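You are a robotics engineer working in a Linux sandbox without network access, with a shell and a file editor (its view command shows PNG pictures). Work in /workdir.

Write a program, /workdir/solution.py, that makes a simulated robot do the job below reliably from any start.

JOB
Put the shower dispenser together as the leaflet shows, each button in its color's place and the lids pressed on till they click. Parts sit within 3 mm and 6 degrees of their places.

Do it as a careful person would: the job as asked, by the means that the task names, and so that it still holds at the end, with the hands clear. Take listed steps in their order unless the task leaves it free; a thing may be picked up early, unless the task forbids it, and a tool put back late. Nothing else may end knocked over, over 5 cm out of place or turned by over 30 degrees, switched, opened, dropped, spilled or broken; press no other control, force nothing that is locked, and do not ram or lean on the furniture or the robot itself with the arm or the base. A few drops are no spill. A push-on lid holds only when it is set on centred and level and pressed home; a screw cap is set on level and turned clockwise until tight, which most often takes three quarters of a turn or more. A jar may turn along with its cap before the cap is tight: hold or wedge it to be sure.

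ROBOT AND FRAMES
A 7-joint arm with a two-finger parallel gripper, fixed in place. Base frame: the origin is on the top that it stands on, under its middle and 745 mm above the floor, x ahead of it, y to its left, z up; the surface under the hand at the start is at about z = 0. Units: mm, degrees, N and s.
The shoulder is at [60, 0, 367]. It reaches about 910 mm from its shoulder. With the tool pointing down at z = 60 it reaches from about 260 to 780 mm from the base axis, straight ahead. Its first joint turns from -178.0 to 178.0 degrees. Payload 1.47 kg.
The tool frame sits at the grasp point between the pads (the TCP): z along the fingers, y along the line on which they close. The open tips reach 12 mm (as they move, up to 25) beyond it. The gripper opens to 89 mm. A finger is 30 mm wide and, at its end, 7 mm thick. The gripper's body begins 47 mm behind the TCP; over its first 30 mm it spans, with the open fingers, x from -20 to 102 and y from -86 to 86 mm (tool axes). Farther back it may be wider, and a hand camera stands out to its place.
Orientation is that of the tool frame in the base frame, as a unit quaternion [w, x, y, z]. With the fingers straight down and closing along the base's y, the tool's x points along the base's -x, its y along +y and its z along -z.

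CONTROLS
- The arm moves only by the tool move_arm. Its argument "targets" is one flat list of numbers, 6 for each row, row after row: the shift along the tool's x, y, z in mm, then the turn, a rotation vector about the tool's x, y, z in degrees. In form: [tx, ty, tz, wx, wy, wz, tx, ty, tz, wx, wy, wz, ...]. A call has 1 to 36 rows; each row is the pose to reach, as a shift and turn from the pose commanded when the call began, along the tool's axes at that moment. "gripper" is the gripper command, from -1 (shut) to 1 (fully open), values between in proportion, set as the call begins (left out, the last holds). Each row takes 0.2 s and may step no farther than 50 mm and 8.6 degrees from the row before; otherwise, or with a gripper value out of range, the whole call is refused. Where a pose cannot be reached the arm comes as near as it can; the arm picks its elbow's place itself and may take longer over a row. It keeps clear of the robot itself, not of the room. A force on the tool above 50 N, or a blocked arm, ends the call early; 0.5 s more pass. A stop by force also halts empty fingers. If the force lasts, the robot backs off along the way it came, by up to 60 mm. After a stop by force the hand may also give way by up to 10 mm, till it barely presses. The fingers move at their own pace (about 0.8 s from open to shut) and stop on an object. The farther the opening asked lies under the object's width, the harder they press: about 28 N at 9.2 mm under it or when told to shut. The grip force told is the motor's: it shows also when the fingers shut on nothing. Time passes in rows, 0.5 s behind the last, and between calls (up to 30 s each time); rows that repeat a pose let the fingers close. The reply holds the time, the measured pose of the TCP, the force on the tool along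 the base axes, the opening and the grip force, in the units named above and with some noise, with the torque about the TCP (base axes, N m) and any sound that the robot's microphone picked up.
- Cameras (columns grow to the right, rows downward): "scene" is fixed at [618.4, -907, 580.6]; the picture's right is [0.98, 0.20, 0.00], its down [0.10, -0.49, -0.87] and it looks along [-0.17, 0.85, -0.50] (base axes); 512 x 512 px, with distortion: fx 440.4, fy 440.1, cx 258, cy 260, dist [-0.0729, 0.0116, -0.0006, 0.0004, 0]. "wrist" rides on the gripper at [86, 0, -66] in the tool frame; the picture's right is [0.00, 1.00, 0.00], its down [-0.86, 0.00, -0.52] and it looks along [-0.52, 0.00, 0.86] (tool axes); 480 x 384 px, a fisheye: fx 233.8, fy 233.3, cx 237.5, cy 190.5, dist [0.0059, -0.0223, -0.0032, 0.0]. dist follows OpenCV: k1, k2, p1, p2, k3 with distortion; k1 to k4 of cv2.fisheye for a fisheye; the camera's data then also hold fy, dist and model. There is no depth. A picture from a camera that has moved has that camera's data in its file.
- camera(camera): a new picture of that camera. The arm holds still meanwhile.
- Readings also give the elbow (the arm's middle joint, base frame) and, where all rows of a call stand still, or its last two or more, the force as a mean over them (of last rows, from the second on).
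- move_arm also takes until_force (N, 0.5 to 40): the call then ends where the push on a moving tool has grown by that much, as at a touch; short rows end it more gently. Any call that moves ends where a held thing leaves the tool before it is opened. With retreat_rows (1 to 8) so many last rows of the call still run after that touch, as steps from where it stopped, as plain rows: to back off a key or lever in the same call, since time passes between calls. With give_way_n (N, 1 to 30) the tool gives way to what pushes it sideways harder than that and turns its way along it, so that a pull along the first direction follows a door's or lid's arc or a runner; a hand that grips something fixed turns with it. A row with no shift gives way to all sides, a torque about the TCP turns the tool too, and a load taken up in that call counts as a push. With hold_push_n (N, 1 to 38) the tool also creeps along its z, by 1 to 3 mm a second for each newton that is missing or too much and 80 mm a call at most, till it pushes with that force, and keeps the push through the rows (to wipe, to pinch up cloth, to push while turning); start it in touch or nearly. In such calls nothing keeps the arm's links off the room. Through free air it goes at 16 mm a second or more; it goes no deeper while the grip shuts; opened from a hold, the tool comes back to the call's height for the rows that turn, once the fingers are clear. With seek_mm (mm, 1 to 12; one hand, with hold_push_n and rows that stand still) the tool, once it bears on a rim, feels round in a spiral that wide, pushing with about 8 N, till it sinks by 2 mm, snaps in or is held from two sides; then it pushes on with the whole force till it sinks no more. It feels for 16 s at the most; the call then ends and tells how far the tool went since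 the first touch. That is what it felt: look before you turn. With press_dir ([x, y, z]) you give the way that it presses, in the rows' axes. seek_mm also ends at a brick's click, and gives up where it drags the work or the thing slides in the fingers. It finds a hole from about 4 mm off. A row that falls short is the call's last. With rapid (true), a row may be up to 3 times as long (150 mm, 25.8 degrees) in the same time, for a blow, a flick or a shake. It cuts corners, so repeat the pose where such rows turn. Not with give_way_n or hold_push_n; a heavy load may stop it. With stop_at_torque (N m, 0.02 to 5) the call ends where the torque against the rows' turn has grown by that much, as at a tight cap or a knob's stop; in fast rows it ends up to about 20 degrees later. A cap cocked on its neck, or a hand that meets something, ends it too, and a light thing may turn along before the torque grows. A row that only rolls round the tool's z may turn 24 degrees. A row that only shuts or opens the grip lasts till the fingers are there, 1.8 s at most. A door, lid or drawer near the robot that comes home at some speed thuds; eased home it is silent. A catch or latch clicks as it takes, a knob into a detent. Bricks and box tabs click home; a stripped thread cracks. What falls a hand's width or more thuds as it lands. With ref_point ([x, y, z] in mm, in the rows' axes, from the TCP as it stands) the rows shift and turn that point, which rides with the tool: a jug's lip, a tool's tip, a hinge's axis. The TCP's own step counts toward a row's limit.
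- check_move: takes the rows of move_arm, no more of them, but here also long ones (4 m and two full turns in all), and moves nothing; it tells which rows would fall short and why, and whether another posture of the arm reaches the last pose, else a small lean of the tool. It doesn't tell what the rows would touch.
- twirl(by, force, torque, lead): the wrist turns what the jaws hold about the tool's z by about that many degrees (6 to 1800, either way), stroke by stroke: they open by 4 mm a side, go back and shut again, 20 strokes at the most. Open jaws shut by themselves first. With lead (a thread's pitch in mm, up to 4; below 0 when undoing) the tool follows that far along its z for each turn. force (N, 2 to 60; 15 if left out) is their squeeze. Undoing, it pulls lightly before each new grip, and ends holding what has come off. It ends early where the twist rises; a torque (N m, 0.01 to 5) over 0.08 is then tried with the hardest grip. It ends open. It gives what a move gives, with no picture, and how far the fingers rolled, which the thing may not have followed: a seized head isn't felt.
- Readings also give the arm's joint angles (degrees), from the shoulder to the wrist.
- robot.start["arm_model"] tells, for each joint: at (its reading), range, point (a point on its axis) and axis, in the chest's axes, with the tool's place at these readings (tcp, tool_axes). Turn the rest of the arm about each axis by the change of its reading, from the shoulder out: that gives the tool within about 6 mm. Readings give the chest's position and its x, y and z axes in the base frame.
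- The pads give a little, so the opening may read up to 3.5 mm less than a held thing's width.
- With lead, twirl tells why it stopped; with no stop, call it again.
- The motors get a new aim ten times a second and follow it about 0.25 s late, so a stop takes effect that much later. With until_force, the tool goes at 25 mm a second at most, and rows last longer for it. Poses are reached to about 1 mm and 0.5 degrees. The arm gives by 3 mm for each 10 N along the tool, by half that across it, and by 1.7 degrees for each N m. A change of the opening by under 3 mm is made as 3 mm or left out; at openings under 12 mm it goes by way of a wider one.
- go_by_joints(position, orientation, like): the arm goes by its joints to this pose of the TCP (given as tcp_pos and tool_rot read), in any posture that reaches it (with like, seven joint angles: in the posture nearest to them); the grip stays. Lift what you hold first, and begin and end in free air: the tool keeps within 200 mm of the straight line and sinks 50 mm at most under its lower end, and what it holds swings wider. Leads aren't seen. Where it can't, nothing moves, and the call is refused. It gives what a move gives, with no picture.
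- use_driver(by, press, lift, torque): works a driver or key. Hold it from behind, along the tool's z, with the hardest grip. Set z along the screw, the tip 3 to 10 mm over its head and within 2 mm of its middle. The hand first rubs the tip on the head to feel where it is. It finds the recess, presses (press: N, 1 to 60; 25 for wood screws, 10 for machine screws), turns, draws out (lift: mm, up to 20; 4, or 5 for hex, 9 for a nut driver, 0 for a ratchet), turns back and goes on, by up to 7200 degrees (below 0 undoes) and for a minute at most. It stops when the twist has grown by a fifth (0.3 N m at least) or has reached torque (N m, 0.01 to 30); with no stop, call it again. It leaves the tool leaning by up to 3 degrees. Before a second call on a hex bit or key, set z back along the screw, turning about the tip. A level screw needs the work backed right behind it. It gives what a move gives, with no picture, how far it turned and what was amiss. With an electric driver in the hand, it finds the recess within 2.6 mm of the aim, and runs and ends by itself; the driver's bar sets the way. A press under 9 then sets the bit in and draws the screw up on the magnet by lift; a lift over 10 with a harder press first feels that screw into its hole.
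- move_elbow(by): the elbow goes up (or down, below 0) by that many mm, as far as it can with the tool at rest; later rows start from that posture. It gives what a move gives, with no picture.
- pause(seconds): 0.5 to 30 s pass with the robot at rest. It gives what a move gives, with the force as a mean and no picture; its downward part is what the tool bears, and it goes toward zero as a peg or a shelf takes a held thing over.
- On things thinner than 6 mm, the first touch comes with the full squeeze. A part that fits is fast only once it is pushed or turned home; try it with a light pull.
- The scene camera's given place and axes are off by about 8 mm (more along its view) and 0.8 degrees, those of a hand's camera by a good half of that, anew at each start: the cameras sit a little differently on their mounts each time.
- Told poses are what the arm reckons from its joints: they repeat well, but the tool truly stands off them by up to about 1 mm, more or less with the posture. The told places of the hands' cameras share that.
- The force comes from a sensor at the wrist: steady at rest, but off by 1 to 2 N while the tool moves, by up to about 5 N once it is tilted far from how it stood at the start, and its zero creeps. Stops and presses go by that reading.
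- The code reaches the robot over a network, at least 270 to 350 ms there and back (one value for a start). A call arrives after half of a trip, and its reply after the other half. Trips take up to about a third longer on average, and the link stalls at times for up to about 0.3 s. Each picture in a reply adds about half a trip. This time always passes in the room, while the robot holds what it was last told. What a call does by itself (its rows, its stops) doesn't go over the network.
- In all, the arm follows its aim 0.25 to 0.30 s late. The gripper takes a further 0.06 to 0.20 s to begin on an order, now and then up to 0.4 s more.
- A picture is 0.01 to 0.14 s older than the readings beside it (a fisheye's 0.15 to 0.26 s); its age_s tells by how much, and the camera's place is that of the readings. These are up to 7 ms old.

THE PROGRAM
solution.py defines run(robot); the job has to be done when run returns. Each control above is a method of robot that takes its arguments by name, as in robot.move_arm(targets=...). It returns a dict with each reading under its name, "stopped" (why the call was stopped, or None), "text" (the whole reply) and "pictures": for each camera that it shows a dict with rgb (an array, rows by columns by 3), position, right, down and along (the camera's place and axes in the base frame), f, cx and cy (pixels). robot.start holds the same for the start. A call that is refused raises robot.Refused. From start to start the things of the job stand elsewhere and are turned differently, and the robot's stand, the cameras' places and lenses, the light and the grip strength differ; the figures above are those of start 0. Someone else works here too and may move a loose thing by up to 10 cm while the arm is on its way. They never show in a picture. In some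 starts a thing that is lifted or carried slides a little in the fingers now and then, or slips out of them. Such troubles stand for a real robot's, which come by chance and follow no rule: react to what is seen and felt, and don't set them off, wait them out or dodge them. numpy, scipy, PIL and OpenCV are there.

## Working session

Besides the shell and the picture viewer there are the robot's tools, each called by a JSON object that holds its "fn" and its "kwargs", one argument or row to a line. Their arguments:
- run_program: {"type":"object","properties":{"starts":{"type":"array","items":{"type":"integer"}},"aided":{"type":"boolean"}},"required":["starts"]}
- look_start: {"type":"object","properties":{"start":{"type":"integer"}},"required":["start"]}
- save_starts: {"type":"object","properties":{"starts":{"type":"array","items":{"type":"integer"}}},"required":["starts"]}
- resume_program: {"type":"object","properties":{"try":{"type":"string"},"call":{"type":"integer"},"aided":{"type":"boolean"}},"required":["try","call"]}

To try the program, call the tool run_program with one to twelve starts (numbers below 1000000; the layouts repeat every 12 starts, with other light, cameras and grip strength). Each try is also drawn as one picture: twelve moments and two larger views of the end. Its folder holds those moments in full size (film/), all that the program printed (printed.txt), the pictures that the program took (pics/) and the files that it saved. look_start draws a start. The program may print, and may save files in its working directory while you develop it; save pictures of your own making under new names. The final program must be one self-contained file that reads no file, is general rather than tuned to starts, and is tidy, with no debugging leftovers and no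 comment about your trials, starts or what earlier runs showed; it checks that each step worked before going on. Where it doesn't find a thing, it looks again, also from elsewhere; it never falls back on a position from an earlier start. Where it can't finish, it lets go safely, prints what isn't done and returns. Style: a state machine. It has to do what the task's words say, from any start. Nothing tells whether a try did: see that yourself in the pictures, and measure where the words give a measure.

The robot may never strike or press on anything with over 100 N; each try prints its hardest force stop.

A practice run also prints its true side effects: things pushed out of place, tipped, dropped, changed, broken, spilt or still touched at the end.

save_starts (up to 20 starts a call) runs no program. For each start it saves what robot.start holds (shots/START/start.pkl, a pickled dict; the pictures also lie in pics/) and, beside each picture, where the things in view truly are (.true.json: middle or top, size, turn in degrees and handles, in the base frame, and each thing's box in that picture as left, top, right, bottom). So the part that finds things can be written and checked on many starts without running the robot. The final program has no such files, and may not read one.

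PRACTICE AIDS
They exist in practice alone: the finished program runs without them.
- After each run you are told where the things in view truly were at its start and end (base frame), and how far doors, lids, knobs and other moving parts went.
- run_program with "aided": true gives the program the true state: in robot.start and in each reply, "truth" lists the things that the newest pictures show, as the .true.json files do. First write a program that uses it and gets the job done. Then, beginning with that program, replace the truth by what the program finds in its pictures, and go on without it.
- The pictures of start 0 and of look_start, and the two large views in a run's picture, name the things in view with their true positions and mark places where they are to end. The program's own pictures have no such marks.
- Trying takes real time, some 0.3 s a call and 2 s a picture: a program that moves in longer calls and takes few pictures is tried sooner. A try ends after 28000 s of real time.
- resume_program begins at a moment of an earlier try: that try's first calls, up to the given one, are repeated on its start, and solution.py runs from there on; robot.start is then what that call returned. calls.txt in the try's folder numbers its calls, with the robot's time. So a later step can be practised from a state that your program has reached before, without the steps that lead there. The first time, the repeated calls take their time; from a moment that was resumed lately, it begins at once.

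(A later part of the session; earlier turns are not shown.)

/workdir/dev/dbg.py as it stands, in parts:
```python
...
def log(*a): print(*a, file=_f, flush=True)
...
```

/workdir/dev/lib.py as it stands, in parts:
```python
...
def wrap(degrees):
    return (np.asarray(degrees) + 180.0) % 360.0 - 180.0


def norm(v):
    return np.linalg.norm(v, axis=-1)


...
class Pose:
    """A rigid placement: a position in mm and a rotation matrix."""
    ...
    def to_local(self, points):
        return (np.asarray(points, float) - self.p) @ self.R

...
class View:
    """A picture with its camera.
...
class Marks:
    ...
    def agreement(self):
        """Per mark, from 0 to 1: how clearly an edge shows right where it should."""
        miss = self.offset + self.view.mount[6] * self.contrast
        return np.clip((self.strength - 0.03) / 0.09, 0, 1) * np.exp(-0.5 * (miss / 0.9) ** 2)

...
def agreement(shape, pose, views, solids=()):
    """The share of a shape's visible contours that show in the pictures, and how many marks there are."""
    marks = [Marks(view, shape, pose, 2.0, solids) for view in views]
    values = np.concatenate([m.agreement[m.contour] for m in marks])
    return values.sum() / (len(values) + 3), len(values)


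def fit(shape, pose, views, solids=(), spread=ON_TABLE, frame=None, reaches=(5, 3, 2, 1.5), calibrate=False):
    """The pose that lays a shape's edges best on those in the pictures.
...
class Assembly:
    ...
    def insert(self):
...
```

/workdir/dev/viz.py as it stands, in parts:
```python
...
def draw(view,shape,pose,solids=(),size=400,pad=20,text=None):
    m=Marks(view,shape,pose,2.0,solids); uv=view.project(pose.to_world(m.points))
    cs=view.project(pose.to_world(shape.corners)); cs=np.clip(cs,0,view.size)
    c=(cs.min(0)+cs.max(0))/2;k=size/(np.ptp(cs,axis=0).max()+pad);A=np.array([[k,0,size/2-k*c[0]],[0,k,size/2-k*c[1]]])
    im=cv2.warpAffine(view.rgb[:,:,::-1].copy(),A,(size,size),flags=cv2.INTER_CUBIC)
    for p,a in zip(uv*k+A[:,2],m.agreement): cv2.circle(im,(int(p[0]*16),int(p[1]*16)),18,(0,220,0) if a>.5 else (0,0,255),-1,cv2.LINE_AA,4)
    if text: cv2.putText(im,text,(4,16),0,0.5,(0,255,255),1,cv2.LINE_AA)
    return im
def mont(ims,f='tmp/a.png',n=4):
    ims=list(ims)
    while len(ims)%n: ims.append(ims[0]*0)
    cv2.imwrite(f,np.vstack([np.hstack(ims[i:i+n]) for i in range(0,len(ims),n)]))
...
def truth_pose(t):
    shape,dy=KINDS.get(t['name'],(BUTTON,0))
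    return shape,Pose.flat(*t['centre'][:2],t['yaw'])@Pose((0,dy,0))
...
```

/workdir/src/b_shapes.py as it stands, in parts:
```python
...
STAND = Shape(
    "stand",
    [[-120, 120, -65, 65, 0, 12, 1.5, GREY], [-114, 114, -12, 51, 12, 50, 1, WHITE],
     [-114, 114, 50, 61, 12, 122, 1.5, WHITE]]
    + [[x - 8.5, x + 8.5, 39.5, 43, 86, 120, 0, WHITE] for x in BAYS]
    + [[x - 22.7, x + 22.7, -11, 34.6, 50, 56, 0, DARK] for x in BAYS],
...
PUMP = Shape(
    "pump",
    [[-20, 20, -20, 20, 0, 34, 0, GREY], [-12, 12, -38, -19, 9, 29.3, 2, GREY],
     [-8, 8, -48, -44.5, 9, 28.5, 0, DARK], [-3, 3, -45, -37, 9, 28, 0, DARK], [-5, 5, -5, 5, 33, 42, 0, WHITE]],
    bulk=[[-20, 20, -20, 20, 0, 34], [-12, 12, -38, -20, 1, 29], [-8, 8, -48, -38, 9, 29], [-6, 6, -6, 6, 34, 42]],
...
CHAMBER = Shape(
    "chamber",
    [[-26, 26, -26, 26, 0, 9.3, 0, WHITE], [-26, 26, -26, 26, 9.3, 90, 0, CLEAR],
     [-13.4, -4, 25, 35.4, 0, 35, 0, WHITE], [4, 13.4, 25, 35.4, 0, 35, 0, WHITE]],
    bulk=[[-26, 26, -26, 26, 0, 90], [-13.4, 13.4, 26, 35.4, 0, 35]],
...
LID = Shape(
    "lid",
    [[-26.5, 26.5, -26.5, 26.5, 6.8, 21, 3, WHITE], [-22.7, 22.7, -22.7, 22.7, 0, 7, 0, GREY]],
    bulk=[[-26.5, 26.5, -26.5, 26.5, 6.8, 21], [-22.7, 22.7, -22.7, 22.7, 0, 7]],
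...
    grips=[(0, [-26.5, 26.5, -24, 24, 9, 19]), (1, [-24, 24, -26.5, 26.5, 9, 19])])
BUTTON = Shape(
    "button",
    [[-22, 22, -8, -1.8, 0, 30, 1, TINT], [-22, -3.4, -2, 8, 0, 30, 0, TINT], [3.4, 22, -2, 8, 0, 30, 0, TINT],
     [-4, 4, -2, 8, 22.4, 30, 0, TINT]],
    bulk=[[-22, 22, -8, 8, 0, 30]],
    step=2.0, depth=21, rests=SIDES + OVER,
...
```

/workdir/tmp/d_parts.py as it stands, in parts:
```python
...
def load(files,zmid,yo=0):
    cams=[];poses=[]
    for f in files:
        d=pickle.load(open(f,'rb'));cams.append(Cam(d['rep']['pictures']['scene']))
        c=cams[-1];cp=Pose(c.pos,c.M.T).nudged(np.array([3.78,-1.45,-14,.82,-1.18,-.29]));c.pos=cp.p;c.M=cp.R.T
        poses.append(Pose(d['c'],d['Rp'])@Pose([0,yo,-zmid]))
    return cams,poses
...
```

```bash
cd /workdir; grep -v "go_by_joints  ->\|move_arm" runs/013_start2/log.txt | cut -c1-330 | head -120; grep -c . runs/013_start7/log.txt; grep "SETBACK\|REFUSED\|parts\|mount" runs/013_start7/log.txt
```

```text
survey t=2  
   #4 look 0 ['look_from', 'overview']
   #5 go_by_joints REFUSED it found no way there; nothing moved [-84.4 -40.7   9.9 148.4 -76.3 -19.4  69.4]
   #6 go_by_joints REFUSED it found no way there; nothing moved [-84.4 -40.7   9.9 148.4 -76.3 -19.4  69.4]
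   #7 go_by_joints REFUSED it found no way there; nothing moved [-84.4 -40.7   9.9 148.4 -76.3 -19.4  69.4]
   #8 go_by_joints REFUSED it found no way there; nothing moved [-77.7 -81.2   8.6 162.1  13.3  81.5 -15. ]
   #9 go_by_joints REFUSED it found no way there; nothing moved [-77.7 -81.2   8.6 162.1  13.3  81.5 -15. ]
   #10 go_by_joints REFUSED it found no way there; nothing moved [-77.7 -81.2   8.6 162.1  13.3  81.5 -15. ]
   #13 look 1 ['look_from', 'overview']
   #17 look 2 ['look_from', 'overview']
   #21 look 3 ['look_from', 'overview']
   #25 look 4 ['look_from', 'overview']
   #30 look 5 ['look_from', 'overview']
   #32 look 6 ['look_from', 'overview']
     find_leaflet leaflet agree 0.74/473 at [345.7   3.3   5.1] rot [-29.8   0.1] yaw -92.6
     find_stand stand agree 0.41/1847 at [ 290.2 -383.    -0.1] rot [0.1 0.1] yaw 6.8
     find_stand stand agree 0.72/1841 at [ 290.8 -388.7    0. ] rot [0.  0.1] yaw -172.8
calibrate t=50  
   #35 look 7 ['look_from', 'calibrate']
   #37 look 8 ['look_from', 'calibrate']
   #39 look 9 ['look_from', 'calibrate']
   #41 look 10 ['look_from', 'calibrate']
     calibrate stand agree 0.67/1404 at [ 290.6 -389.2    0.2] rot [0.  0.1] yaw -172.8
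find_parts t=72  
     parts [('chamber', 281, -767, -27), ('chamber', 384, -639, -178), ('chamber', 333, -539, -173), ('lid', 200, -692, -2), ('lid', 217, -533, 10), ('lid', -6, -395, 74), ('pump', 221, -256, 120), ('pump', 203, -136, 10), ('pump', 76, -215, -52), ('button', 184, -3, 93), ('button', 112, -365, 88), ('button', 252, 34, -93)] miss
choose t=72  
pick t=96 pump left pump
   #44 look 11 ['_pick', 'run']
     locate pump agree 0.77/104 at [ 209.9 -263.    -0.2] rot [-0. -0.] yaw 120.6
   #46 look 12 ['_pick', 'run']
     locate pump agree 0.06/122 at [ 209.9 -263.    -0.2] rot [-0. -0.] yaw 120.5
SETBACK the pump is not where it was seen
choose t=103 x left pump
pick t=113 pump middle pump
   #52 look 13 ['_pick', 'run']
     locate pump agree 0.81/163 at [ 200.1 -122.3   -0.1] rot [ 0. -0.] yaw 10.4
   #54 look 14 ['_pick', 'run']
     locate pump agree 0.79/162 at [ 200.  -122.5    0.2] rot [ 0. -0.] yaw 10.4
choose t=120 x middle pump
pick t=131 pump right pump
   #62 look 15 ['_pick', 'run']
     locate pump agree 0.84/138 at [  87.1 -206.6    0. ] rot [0. 0.] yaw -51.7
   #64 look 16 ['_pick', 'run']
     locate pump agree 0.80/162 at [  87.  -206.5    0.3] rot [0. 0.] yaw -51.6
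choose t=138 x right pump
pick t=144 button middle button
   #69 look 17 ['_pick', 'run']
     locate button agree 0.87/85 at [ 112.6 -365.3   -0.1] rot [-0. -0.] yaw 88.5
   #71 look 18 ['_pick', 'run']
     locate button agree 0.85/85 at [ 112.5 -365.2   -0. ] rot [ 0. -0.] yaw 88.6
choose t=151 x middle button
pick t=158 button right button
   #77 look 19 ['_pick', 'run']
     locate button agree 0.92/85 at [183.5  -3.7  -0. ] rot [-0. -0.] yaw 92.9
   #79 look 20 ['_pick', 'run']
     locate button agree 0.91/85 at [183.5  -3.8   0.2] rot [-0.1 -0. ] yaw 93.1
choose t=164 x right button
pick t=171 button left button
   #83 look 21 ['_pick', 'run']
     locate button agree 0.90/85 at [252.2  33.1  -0. ] rot [0. 0.] yaw -92.5
   #85 look 22 ['_pick', 'run']
     locate button agree 0.77/85 at [252.1  32.9   0. ] rot [0. 0.] yaw -92.3
choose t=178 x left button
SETBACK no chamber was found within reach
recover t=178 x left button
survey t=210 x left button
   #91 look 23 ['look_from', 'overview']
   #95 look 24 ['look_from', 'overview']
   #98 look 25 ['look_from', 'overview']
   #104 look 26 ['look_from', 'overview']
   #106 look 27 ['look_from', 'overview']
   #111 look 28 ['look_from', 'overview']
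   #113 look 29 ['look_from', 'overview']
     survey stand agree 0.70/1484 at [ 290.6 -389.2    0.2] rot [0.  0.1] yaw -172.8
find_parts t=262 x left button
     parts [('chamber', 385, -639, -178), ('chamber', 333, -539, -173), ('chamber', 280, -766, -27), ('lid', 217, -533, 9), ('lid', 200, -691, -3), ('lid', -5, -394, 74)] missing 0
choose t=262 x left button
pick t=281 chamber left chamber
   #117 look 30 ['_pick', 'run']
     locate chamber agree 0.61/234 at [ 332.1 -534.2   -0.2] rot [-0.1  0. ] yaw -173.0
   #119 look 31 ['_pick', 'run']
     locate chamber agree 0.64/246 at [ 332.3 -534.3   -0.3] rot [-0.1 -0. ] yaw -173.1
choose t=288 x left chamber
pick t=291 chamber right chamber
   #123 look 32 ['_pick', 'run']
     locate chamber agree 0.61/239 at [ 383.8 -634.2   -0.1] rot [-0.1  0. ] yaw -177.4
   #125 look 33 ['_pick', 'run']
     locate chamber agree 0.65/246 at [ 384.1 -634.3   -0.1] rot [-0.1 -0. ] yaw -177.6
choose t=298 x right chamber
pick t=303 chamber right chamber
   #129 look 34 ['_pick', 'run']
     locate chamber agree 0.64/150 at [ 278.1 -770.8   -0.1] rot [0.1 0. ] yaw -27.6
   #131 look 35 ['_pick', 'run']
     locate chamber agree 0.48/188 at [ 278.  -771.1    0.1] rot [0.1 0. ] yaw -27.4
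choose t=310 x right chamber
pick t=313 lid left lid
   #135 look 36 ['_pick', 'run']
     locate lid agree 0.92/82 at [ 216.1 -532.    -0.3] rot [ 0. -0.] yaw 9.9
   #137 look 37 ['_pick', 'run']
     locate lid agree 0.95/82 at [ 216.1 -531.8   -0.4] rot [-0. -0.] yaw 9.9
choose t=320 x left lid
pick t=325 lid middle lid
   #142 look 38 ['_pick', 'run']
     locate lid agree 0.88/82 at [  -5.7 -394.3   -0.3] rot [-0. -0.] yaw 74.6
   #144 look 39 ['_pick', 'run']
     locate lid agree 0.89/82 at [  -6.1 -394.3   -0.4] rot [-0. -0.] yaw 74.7
choose t=332 x middle lid
pick t=336 lid right lid
   #148 look 40 ['_pick', 'run']
     locate lid agree 0.89/82 at [ 199.3 -690.8   -0.4] rot [ 0. -0.] yaw -2.5
   #150 look 41 ['_pick', 'run']
     locate lid agree 0.80/100 at [ 199.3 -690.7   -0.3] rot [ 0. -0.] yaw -2.6
choose t=342 x right lid
finish t=342 x right lid
mount [-3.46, 0.13, 2.16, 0.25, 0.42, -0.03, 0.69]
185
find_parts t=36  
     parts [('chamber', 472, 61, -47), ('lid', 361, 59, 82), ('chamber', 430, 274, 101), ('chamber', 279, 243, 90), ('pump', 316, 689, -93), ('lid', 175, 131, 67), ('pump', 213, 618, -88), ('lid', 383, 170, 18), ('pump', 350, 532, -179), ('button', 334, 762, -49), ('button', 328, 608, -22), ('button', 369, 421, -9)] missing 0
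SETBACK the pump is not where it was seen
SETBACK no button was found within reach
find_parts t=140 x right button
     parts [('chamber', 430, 274, 101), ('chamber', 472, 61, -47), ('chamber', 279, 244, 90), ('lid', 383, 171, 18), ('lid', 362, 59, 82), ('lid', 175, 132, 67), ('button', 334, 762, -49)] missing 0
SETBACK the lid is not where it was seen
mount [-0.31, -3.35, 8.0, 0.26, -0.02, 0.09, 0.57]
```

```bash
cd /workdir; export OMP_NUM_THREADS=1; cat >> dev/viz.py <<'E'
SHAPES={k.name:k for k in (STAND,PUMP,BUTTON,CHAMBER,LID)}
def load_log(run):
    L=pickle.load(open(f'/workdir/runs/{run}/log.pkl','rb'))
    for e in L: e['view']=View(e['pic'],e['opening'],e['mount'])
    return L
def true_near(e,shape,p):
    c=[(truth_pose(t)[1],t) for t in e['truth'] or [] if truth_pose(t)[0] is shape and t['name']!='leaflet']
    return min(c,key=lambda x:norm(x[0].p-p)) if c else (None,None)
E
cat > tmp/n.py <<'E'
import sys; sys.path.insert(0,'dev')
from viz import *
ims=[]
for run in ('013_start2','013_start7'):
  for k,e in enumerate(load_log(run)):
    if e['where'][0]!='_pick': continue
    shape=SHAPES[e['part'][0]]; P=fit(shape,Pose(*e['part'][1]),[e['view']],reaches=(4,3,2,1.5))
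    T,t=true_near(e,shape,P.p)
    print(run,k,shape.name,(P.p-T.p),round(wrap(P.yaw-T.yaw),1),round(agreement(shape,P,[e['view']])[0],2))
    if shape is BUTTON or (shape is CHAMBER and k%2==0) or (run=='013_start7' and shape is LID and agreement(shape,P,[e['view']])[0]<.7):
        ims.append(draw(e['view'],shape,P,size=300,text=f'{k} eye {T.to_local(e["view"].eye).round()}'))
mont(ims,n=5)
E
python tmp/n.py
```

```text
013_start2 11 pump [ 1.03 -0.03 -0.16] 0.6 0.77
013_start2 12 pump [69.23 -4.38 -0.16] 1.0 0.08
013_start2 13 pump [-0.52 -0.08 -0.06] 0.4 0.81
013_start2 14 pump [-0.61 -0.28  0.25] 0.4 0.8
013_start2 15 pump [ 0.07 -0.22  0.01] 0.3 0.84
013_start2 16 pump [-0.02  0.03  0.37] 0.4 0.81
013_start2 17 button [ 0.59 -0.32 -0.07] 0.5 0.87
013_start2 18 button [ 0.23  0.02 -0.1 ] 0.7 0.87
013_start2 19 button [ 0.48  0.26 -0.02] 179.9 0.92
013_start2 20 button [0.32 0.2  0.22] -179.7 0.89
013_start2 21 button [ 0.25  0.06 -0.05] 0.5 0.9
013_start2 22 button [ 0.1  -0.23  0.05] 1.1 0.78
013_start2 30 chamber [ 0.7  -0.2  -0.21] 0.0 0.61
013_start2 31 chamber [ 1.16 -0.39 -0.28] -0.1 0.66
013_start2 32 chamber [ 1.01  0.8  -0.06] 0.6 0.61
013_start2 33 chamber [ 1.45  0.61 -0.15] 0.4 0.67
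013_start2 34 chamber [ 1.41  0.64 -0.08] -0.6 0.64
013_start2 35 chamber [1.26 0.17 0.22] -0.3 0.49
013_start2 36 lid [ 0.09  0.03 -0.28] 89.9 0.92
013_start2 37 lid [ 0.04  0.33 -0.4 ] 89.9 0.96
013_start2 38 lid [ 0.34 -0.34 -0.3 ] -89.4 0.88
013_start2 39 lid [-0.32 -0.32 -0.35] -89.3 0.94
013_start2 40 lid [ 0.32  0.23 -0.36] 0.5 0.89
013_start2 41 lid [ 0.27  0.39 -0.18] 0.4 0.83
013_start7 8 pump [0.69 0.63 0.21] -0.3 0.74
013_start7 9 pump [ 10.59 -60.09   0.21] -9.2 0.02
013_start7 10 pump [-0.44 -0.59  0.59] 0.1 0.85
013_start7 11 pump [-0.13 -1.01  0.93] 0.0 0.84
013_start7 12 pump [-0.64 -0.52  0.29] -0.2 0.85
013_start7 13 pump [ 0.22 -1.83  0.68] -0.9 0.81
013_start7 14 button [0.4  1.41 0.38] -0.1 0.9
013_start7 15 button [0.33 1.52 0.57] -0.3 0.9
013_start7 16 button [0.44 1.48 0.35] 0.0 0.9
013_start7 17 button [0.79 1.92 0.52] 0.3 0.89
013_start7 23 button [-0.07  0.75  0.07] -0.5 0.81
013_start7 24 button [-0.58  0.06  0.04] -0.2 0.87
013_start7 25 chamber [-1.    0.68  0.09] 0.4 0.63
013_start7 26 chamber [-1.11  0.48  0.49] 0.3 0.62
013_start7 27 chamber [-0.96  0.24 -0.03] 0.3 0.6
013_start7 28 chamber [-1.19  0.23  0.51] 0.0 0.66
013_start7 29 chamber [0.39 0.71 0.09] 0.2 0.73
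013_start7 30 chamber [0.44 0.36 0.44] -0.1 0.69
013_start7 31 lid [-1.55  0.92 -0.25] 89.3 0.93
013_start7 32 lid [-3.87  1.01  0.06] 89.3 0.73
013_start7 33 lid [-1.26 -0.04 -0.13] 179.7 0.9
013_start7 34 lid [-2.04 -0.71  0.53] 179.9 0.75
013_start7 35 lid [ 1.09  0.2  -0.16] -180.0 0.92
013_start7 36 lid [ 1.99 -0.09  0.52] -179.9 0.77
```

View /workdir/tmp/a.png

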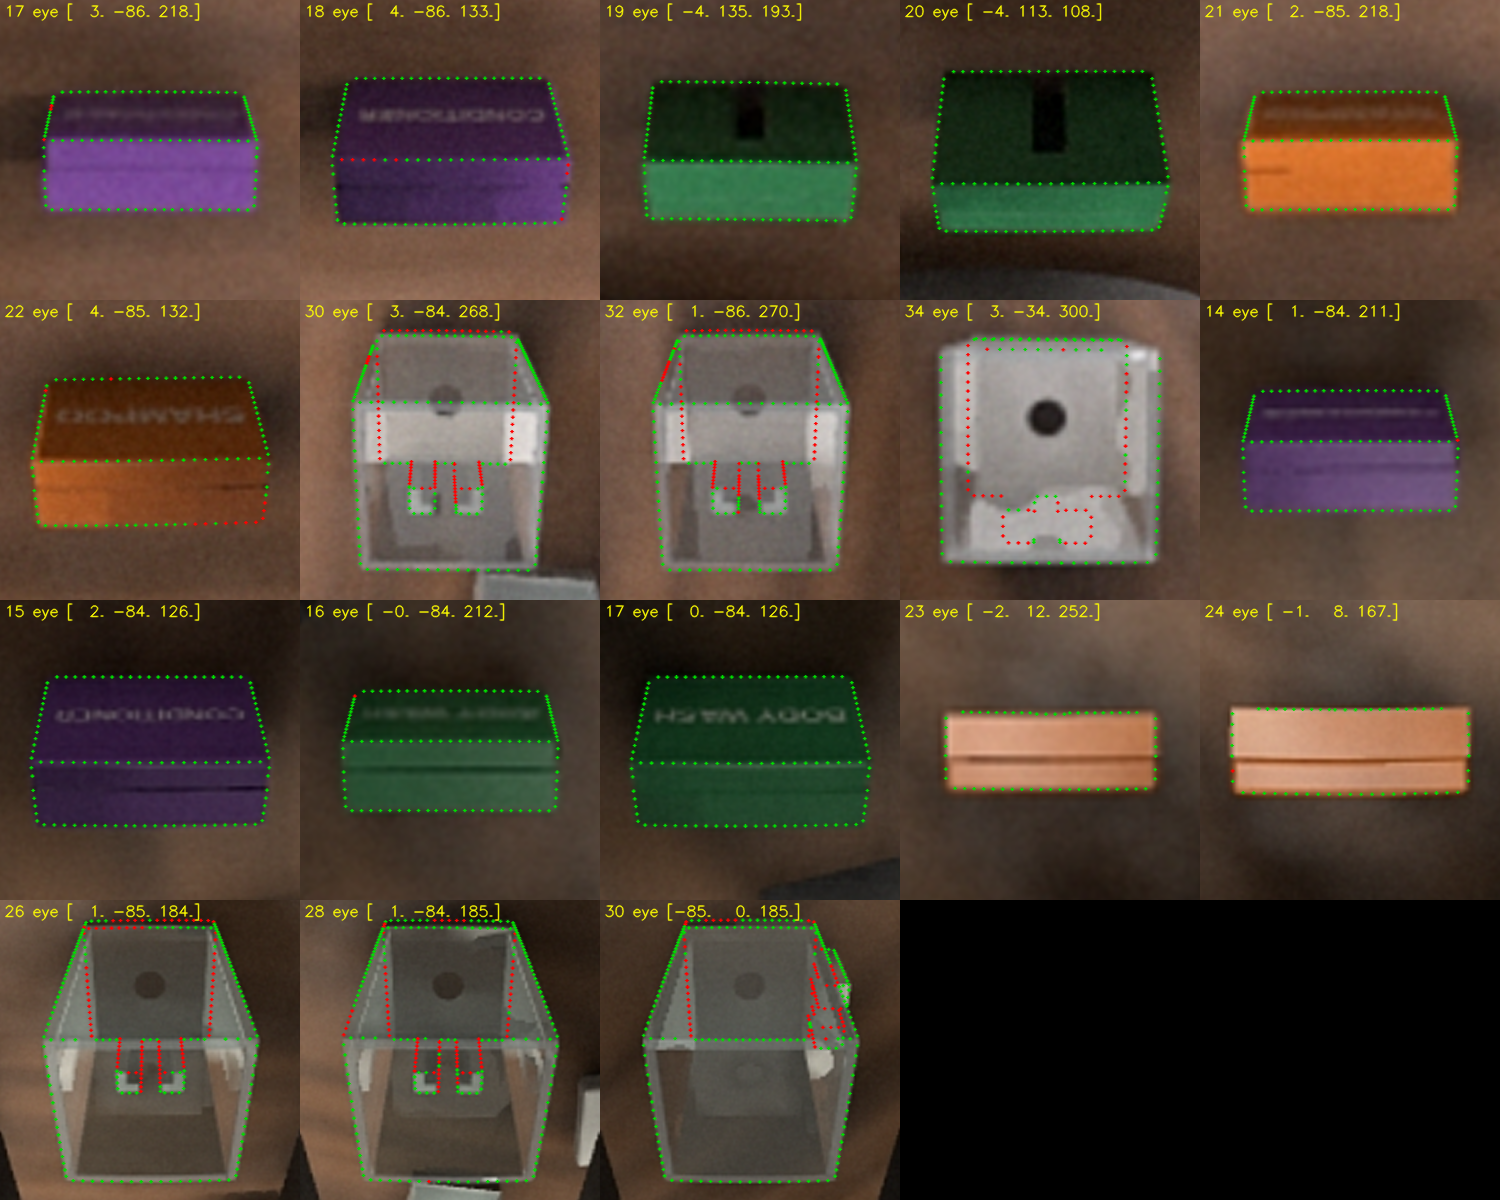

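```bash
cd /workdir && wc -l src/*.py dev/*.py && cat src/a_geom.py src/b_shapes.py
```

```text
   113 src/a_geom.py
   114 src/b_shapes.py
   145 src/c_view.py
   212 src/d_plan.py
    91 src/e_arm.py
   108 src/f_table.py
   115 src/g_fit.py
   111 src/h_find.py
   164 src/i_grasp.py
   142 src/j_scene.py
   301 src/k_job.py
    54 dev/base.py
    26 dev/cam.py
    65 dev/dbg.py
    62 dev/kin.py
     9 dev/lay.py
    20 dev/layouts.py
  1616 dev/lib.py
    15 dev/score.py
     9 dev/t1.py
    22 dev/t2.py
    54 dev/t3.py
    68 dev/t4.py
    58 dev/t5.py
    31 dev/t6.py
    25 dev/t7.py
    26 dev/t8.py
    17 dev/t9.py
    33 dev/viz.py
  3826 total
import functools
import heapq
import itertools

import cv2
import numpy as np
from scipy.spatial import cKDTree
from scipy.spatial.transform import Rotation

# ---------------------------------------------------------------- geometry

X, Y, Z = np.eye(3)


def rot(axis, degrees):
    """Rotation matrices about a coordinate axis (0, 1 or 2)."""
    angle = np.radians(np.asarray(degrees, float))
    i, j = (axis + 1) % 3, (axis + 2) % 3
    R = np.zeros(angle.shape + (3, 3))
    R[..., axis, axis] = 1
    R[..., i, i] = R[..., j, j] = np.cos(angle)
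    R[..., j, i] = np.sin(angle)
    R[..., i, j] = -np.sin(angle)
    return R


def turn(vector):
    return Rotation.from_rotvec(vector, degrees=True).as_matrix()


def turn_vector(R):
    return Rotation.from_matrix(R).as_rotvec(degrees=True)


def wrap(degrees):
    return (np.asarray(degrees) + 180.0) % 360.0 - 180.0


def norm(v):
    return np.linalg.norm(v, axis=-1)


def unit(v):
    return v / (norm(v)[..., None] + 1e-12)


class Pose:
    """A rigid placement: a position in mm and a rotation matrix."""

    def __init__(self, p=(0, 0, 0), R=np.eye(3)):
        self.p = np.array(p, float)
        self.R = np.array(R, float)

    @staticmethod
    def flat(x, y, yaw, z=0.0):
        return Pose((x, y, z), rot(2, yaw))

    def __matmul__(self, other):
        return Pose(self.p + self.R @ other.p, self.R @ other.R)

    def inv(self):
        return Pose(-self.R.T @ self.p, self.R.T)

    def to_world(self, points):
        return np.asarray(points, float) @ self.R.T + self.p

    def to_local(self, points):
        return (np.asarray(points, float) - self.p) @ self.R

    def shifted(self, shift):
        return Pose(self.p + shift, self.R)

    def nudged(self, twist):
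        """The pose after a shift and a turn along its own axes."""
        return self @ Pose(twist[:3], turn(twist[3:]))

    def twist_to(self, other):
        step = self.inv() @ other
        return np.concatenate([step.p, turn_vector(step.R)])

    def gap(self, other):
        """Distance in mm and angle in degrees to another pose."""
        twist = self.twist_to(other)
        return norm(twist[:3]), norm(twist[3:])

    @property
    def yaw(self):
        return np.degrees(np.arctan2(self.R[1, 0], self.R[0, 0]))


def box_distance(points, boxes):
    """Signed distance of points to the nearest of some boxes (rows of x0, x1, y0, y1, z0, z1)."""
    lo, hi = boxes[:, 0:6:2], boxes[:, 1:6:2]
    out = np.abs(points[..., None, :] - (lo + hi) / 2) - (hi - lo) / 2
    return (norm(np.maximum(out, 0)) + np.minimum(out.max(-1), 0)).min(-1)


def sight_blocked(points, eye, boxes, grow):
    """Whether the lines from points to an eye cross any of the boxes, grown by some mm."""
    way = (eye - points)[:, None, :]
    way = np.where(np.abs(way) < 1e-9, 1e-9, way)
    a = (boxes[:, 0:6:2] - grow - points[:, None, :]) / way
    b = (boxes[:, 1:6:2] + grow - points[:, None, :]) / way
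    enter, leave = np.minimum(a, b).max(-1), np.maximum(a, b).min(-1)
    return ((enter < leave) & (leave > 0) & (enter < 1)).any(-1)


def box_corners(box):
    return np.array(list(itertools.product(box[0:2], box[2:4], box[4:6])), float)


def grid(*axes):
    return np.stack(np.meshgrid(*axes, indexing="ij"), -1).reshape(-1, len(axes))


# ---------------------------------------------------------------- the kit and the robot's mount


class Shape:
    """A thing made of boxes: rows of x0, x1, y0, y1, z0, z1, edge radius and tone.

    `bulk` bounds it for collisions. Boxes listed in `glass` hide nothing, and those in
    `plain` give no edges. `grips` are the pairs of faces that the fingers can take, as a
    closing axis and the box between them; the tips reach `depth` under its top."""

    def __init__(self, name, boxes, bulk, step=3.0, glass=(), plain=(), grips=(), depth=0.0, rests=(),
                 signs=(), symmetry=1):
        self.name = name
        self.boxes = np.array(boxes, float)
        self.bulk = np.array(bulk, float)
        self.opaque = np.delete(self.boxes, list(glass), 0)
        self.grips = [(axis, np.array(box, float)) for axis, box in grips]
        self.rests = [turn(vector) for vector in [(0, 0, 0), *rests]]
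        self.depth, self.signs, self.symmetry = depth, signs, symmetry
        self.corners = np.concatenate([box_corners(box) for box in self.boxes])
        self.middle = (self.corners.min(0) + self.corners.max(0)) / 2
        self.radius = norm(self.corners - self.middle).max()
        self._sample_edges(step, plain)

    def _sample_edges(self, step, plain):
        samples = []
        for index, box in enumerate(self.boxes):
            if index in plain:
                continue
            same_tone = self.boxes[(self.boxes[:, 7] == box[7]) & (np.arange(len(self.boxes)) != index)]
            for axis, side1, side2 in itertools.product(range(3), (0, 1), (0, 1)):
                i, j = (axis + 1) % 3, (axis + 2) % 3
                low, high = box[2 * axis] + box[6] + 1, box[2 * axis + 1] - box[6] - 1
                count = int((high - low) // step) + 1
                n1, n2 = np.eye(3)[i] * (2 * side1 - 1), np.eye(3)[j] * (2 * side2 - 1)
                edge = (index * 3 + axis) * 4 + side1 * 2 + side2
                for along in (low + high) / 2 + (np.arange(count) - (count - 1) / 2) * step:
                    point = np.zeros(3)
                    point[[axis, i, j]] = along, box[2 * i + side1], box[2 * j + side2]
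                    probes = point + 0.7 * np.array([n1 - n2, n2 - n1, n1 + n2])
                    if not len(same_tone) or (box_distance(probes, same_tone) > 0).all():
                        samples.append((point, np.eye(3)[axis], n1, n2, box[6], edge))
        self.point, self.tangent, self.n1, self.n2, self.rounding, self.edge = map(np.array, zip(*samples))

    def outline(self, eye):
        """Edge points as seen from an eye, and whether each faces it and is a contour."""
        to_eye = eye - self.point
        a, b = (to_eye * self.n1).sum(1), (to_eye * self.n2).sum(1)
        contour = a * b < 0
        normal = unit(np.where(contour[:, None], self.n1 * np.abs(b)[:, None] + self.n2 * np.abs(a)[:, None],
                               self.n1 + self.n2))
        return self.point + self.rounding[:, None] * (normal - self.n1 - self.n2), (a > 0) | (b > 0), contour

    def resting(self, rest, x, y, yaw):
        """The pose in which it lies on the table in one of its rests, its middle over x, y."""
        R = rot(2, yaw) @ self.rests[rest]
        middle = R @ self.middle
        return Pose((x - middle[0], y - middle[1], -(self.corners @ R[2]).min()), R)


WHITE, GREY, DARK, CLEAR, TINT, TINT_BACK = range(6)
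BAYS = (-78.0, 0.0, 78.0)
SEAT_Y, SEAT_Z = 11.8, 50.0
SIDES = [(90, 0, 0), (-90, 0, 0), (0, 90, 0), (0, -90, 0)]
OVER = [(180, 0, 0)]

STAND = Shape(
    "stand",
    [[-120, 120, -65, 65, 0, 12, 1.5, GREY], [-114, 114, -12, 51, 12, 50, 1, WHITE],
     [-114, 114, 50, 61, 12, 122, 1.5, WHITE]]
    + [[x - 8.5, x + 8.5, 39.5, 43, 86, 120, 0, WHITE] for x in BAYS]
    + [[x - 22.7, x + 22.7, -11, 34.6, 50, 56, 0, DARK] for x in BAYS],
    bulk=[[-120, 120, -65, 65, 0, 12], [-114, 114, -12, 51, 0, 50], [-114, 114, 50, 61, 0, 122]]
    + [[x - 8.5, x + 8.5, 39.5, 51, 86, 120] for x in BAYS]
    + [[x - 22.7, x + 22.7, -11, 34.6, 50, 56] for x in BAYS],
    step=4.0, plain=(6, 7, 8))
PUMP = Shape(
    "pump",
    [[-20, 20, -20, 20, 0, 34, 0, GREY], [-12, 12, -38, -19, 9, 29.3, 2, GREY],
     [-8, 8, -48, -44.5, 9, 28.5, 0, DARK], [-3, 3, -45, -37, 9, 28, 0, DARK], [-5, 5, -5, 5, 33, 42, 0, WHITE]],
    bulk=[[-20, 20, -20, 20, 0, 34], [-12, 12, -38, -20, 1, 29], [-8, 8, -48, -38, 9, 29], [-6, 6, -6, 6, 34, 42]],
    step=2.0, plain=(3, 4), depth=22, rests=SIDES[:1] + SIDES[2:] + OVER,
    grips=[(0, [-20, 20, -20, 20, 0, 34]), (1, [-8, 8, -48, 20, 9, 28])])
CHAMBER = Shape(
    "chamber",
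    [[-26, 26, -26, 26, 0, 9.3, 0, WHITE], [-26, 26, -26, 26, 9.3, 90, 0, CLEAR],
     [-13.4, -4, 25, 35.4, 0, 35, 0, WHITE], [4, 13.4, 25, 35.4, 0, 35, 0, WHITE]],
    bulk=[[-26, 26, -26, 26, 0, 90], [-13.4, 13.4, 26, 35.4, 0, 35]],
    glass=(1,), depth=28, rests=SIDES + OVER,
    grips=[(0, [-26, 26, -26, 26, 0, 90]), (1, [-26, 26, -26, 26, 38, 90])])
LID = Shape(
    "lid",
    [[-26.5, 26.5, -26.5, 26.5, 6.8, 21, 3, WHITE], [-22.7, 22.7, -22.7, 22.7, 0, 7, 0, GREY]],
    bulk=[[-26.5, 26.5, -26.5, 26.5, 6.8, 21], [-22.7, 22.7, -22.7, 22.7, 0, 7]],
    step=2.5, depth=10, rests=SIDES[:1] + OVER, symmetry=4,
    grips=[(0, [-26.5, 26.5, -24, 24, 9, 19]), (1, [-24, 24, -26.5, 26.5, 9, 19])])
BUTTON = Shape(
    "button",
    [[-22, 22, -8, -1.8, 0, 30, 1, TINT], [-22, -3.4, -2, 8, 0, 30, 0, TINT], [3.4, 22, -2, 8, 0, 30, 0, TINT],
     [-4, 4, -2, 8, 22.4, 30, 0, TINT]],
    bulk=[[-22, 22, -8, 8, 0, 30]],
    step=2.0, depth=21, rests=SIDES + OVER,
    grips=[(0, [-22, 22, -8, 8, 0, 30]), (1, [-22, 22, -8, 8, 0, 30])])

LEAFLET = Shape("leaflet", [[-210, 210, 0, 2, 0, 301, 0, WHITE]], bulk=[[-216, 216, -6, 30, -3, 308]], step=8.0)
LEAFLET_ON_EASEL = Pose((0, 1, 4), rot(0, -30))
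PLAN_BARS = (81.0, 126.0, 170.0)
EASEL = np.array([[-212, 212, 0, 200, 0, 10], [-212, 212, 80, 200, 0, 130], [-212, 212, 130, 200, 0, 265]], float)

# The robot's plate, pedestal, pole with its flange, and foot, in the base frame.
MOUNT = np.array([[-137, 138, -131, 216, 70, 100], [-95, 95, -95, 95, 0, 70], [-128, -78, 147, 197, 100, 1200],
                  [-146, -60, 129, 215, 100, 110], [-35, 123, -63, 63, 100, 170], [0, 120, -60, 60, 170, 400]], float)
```

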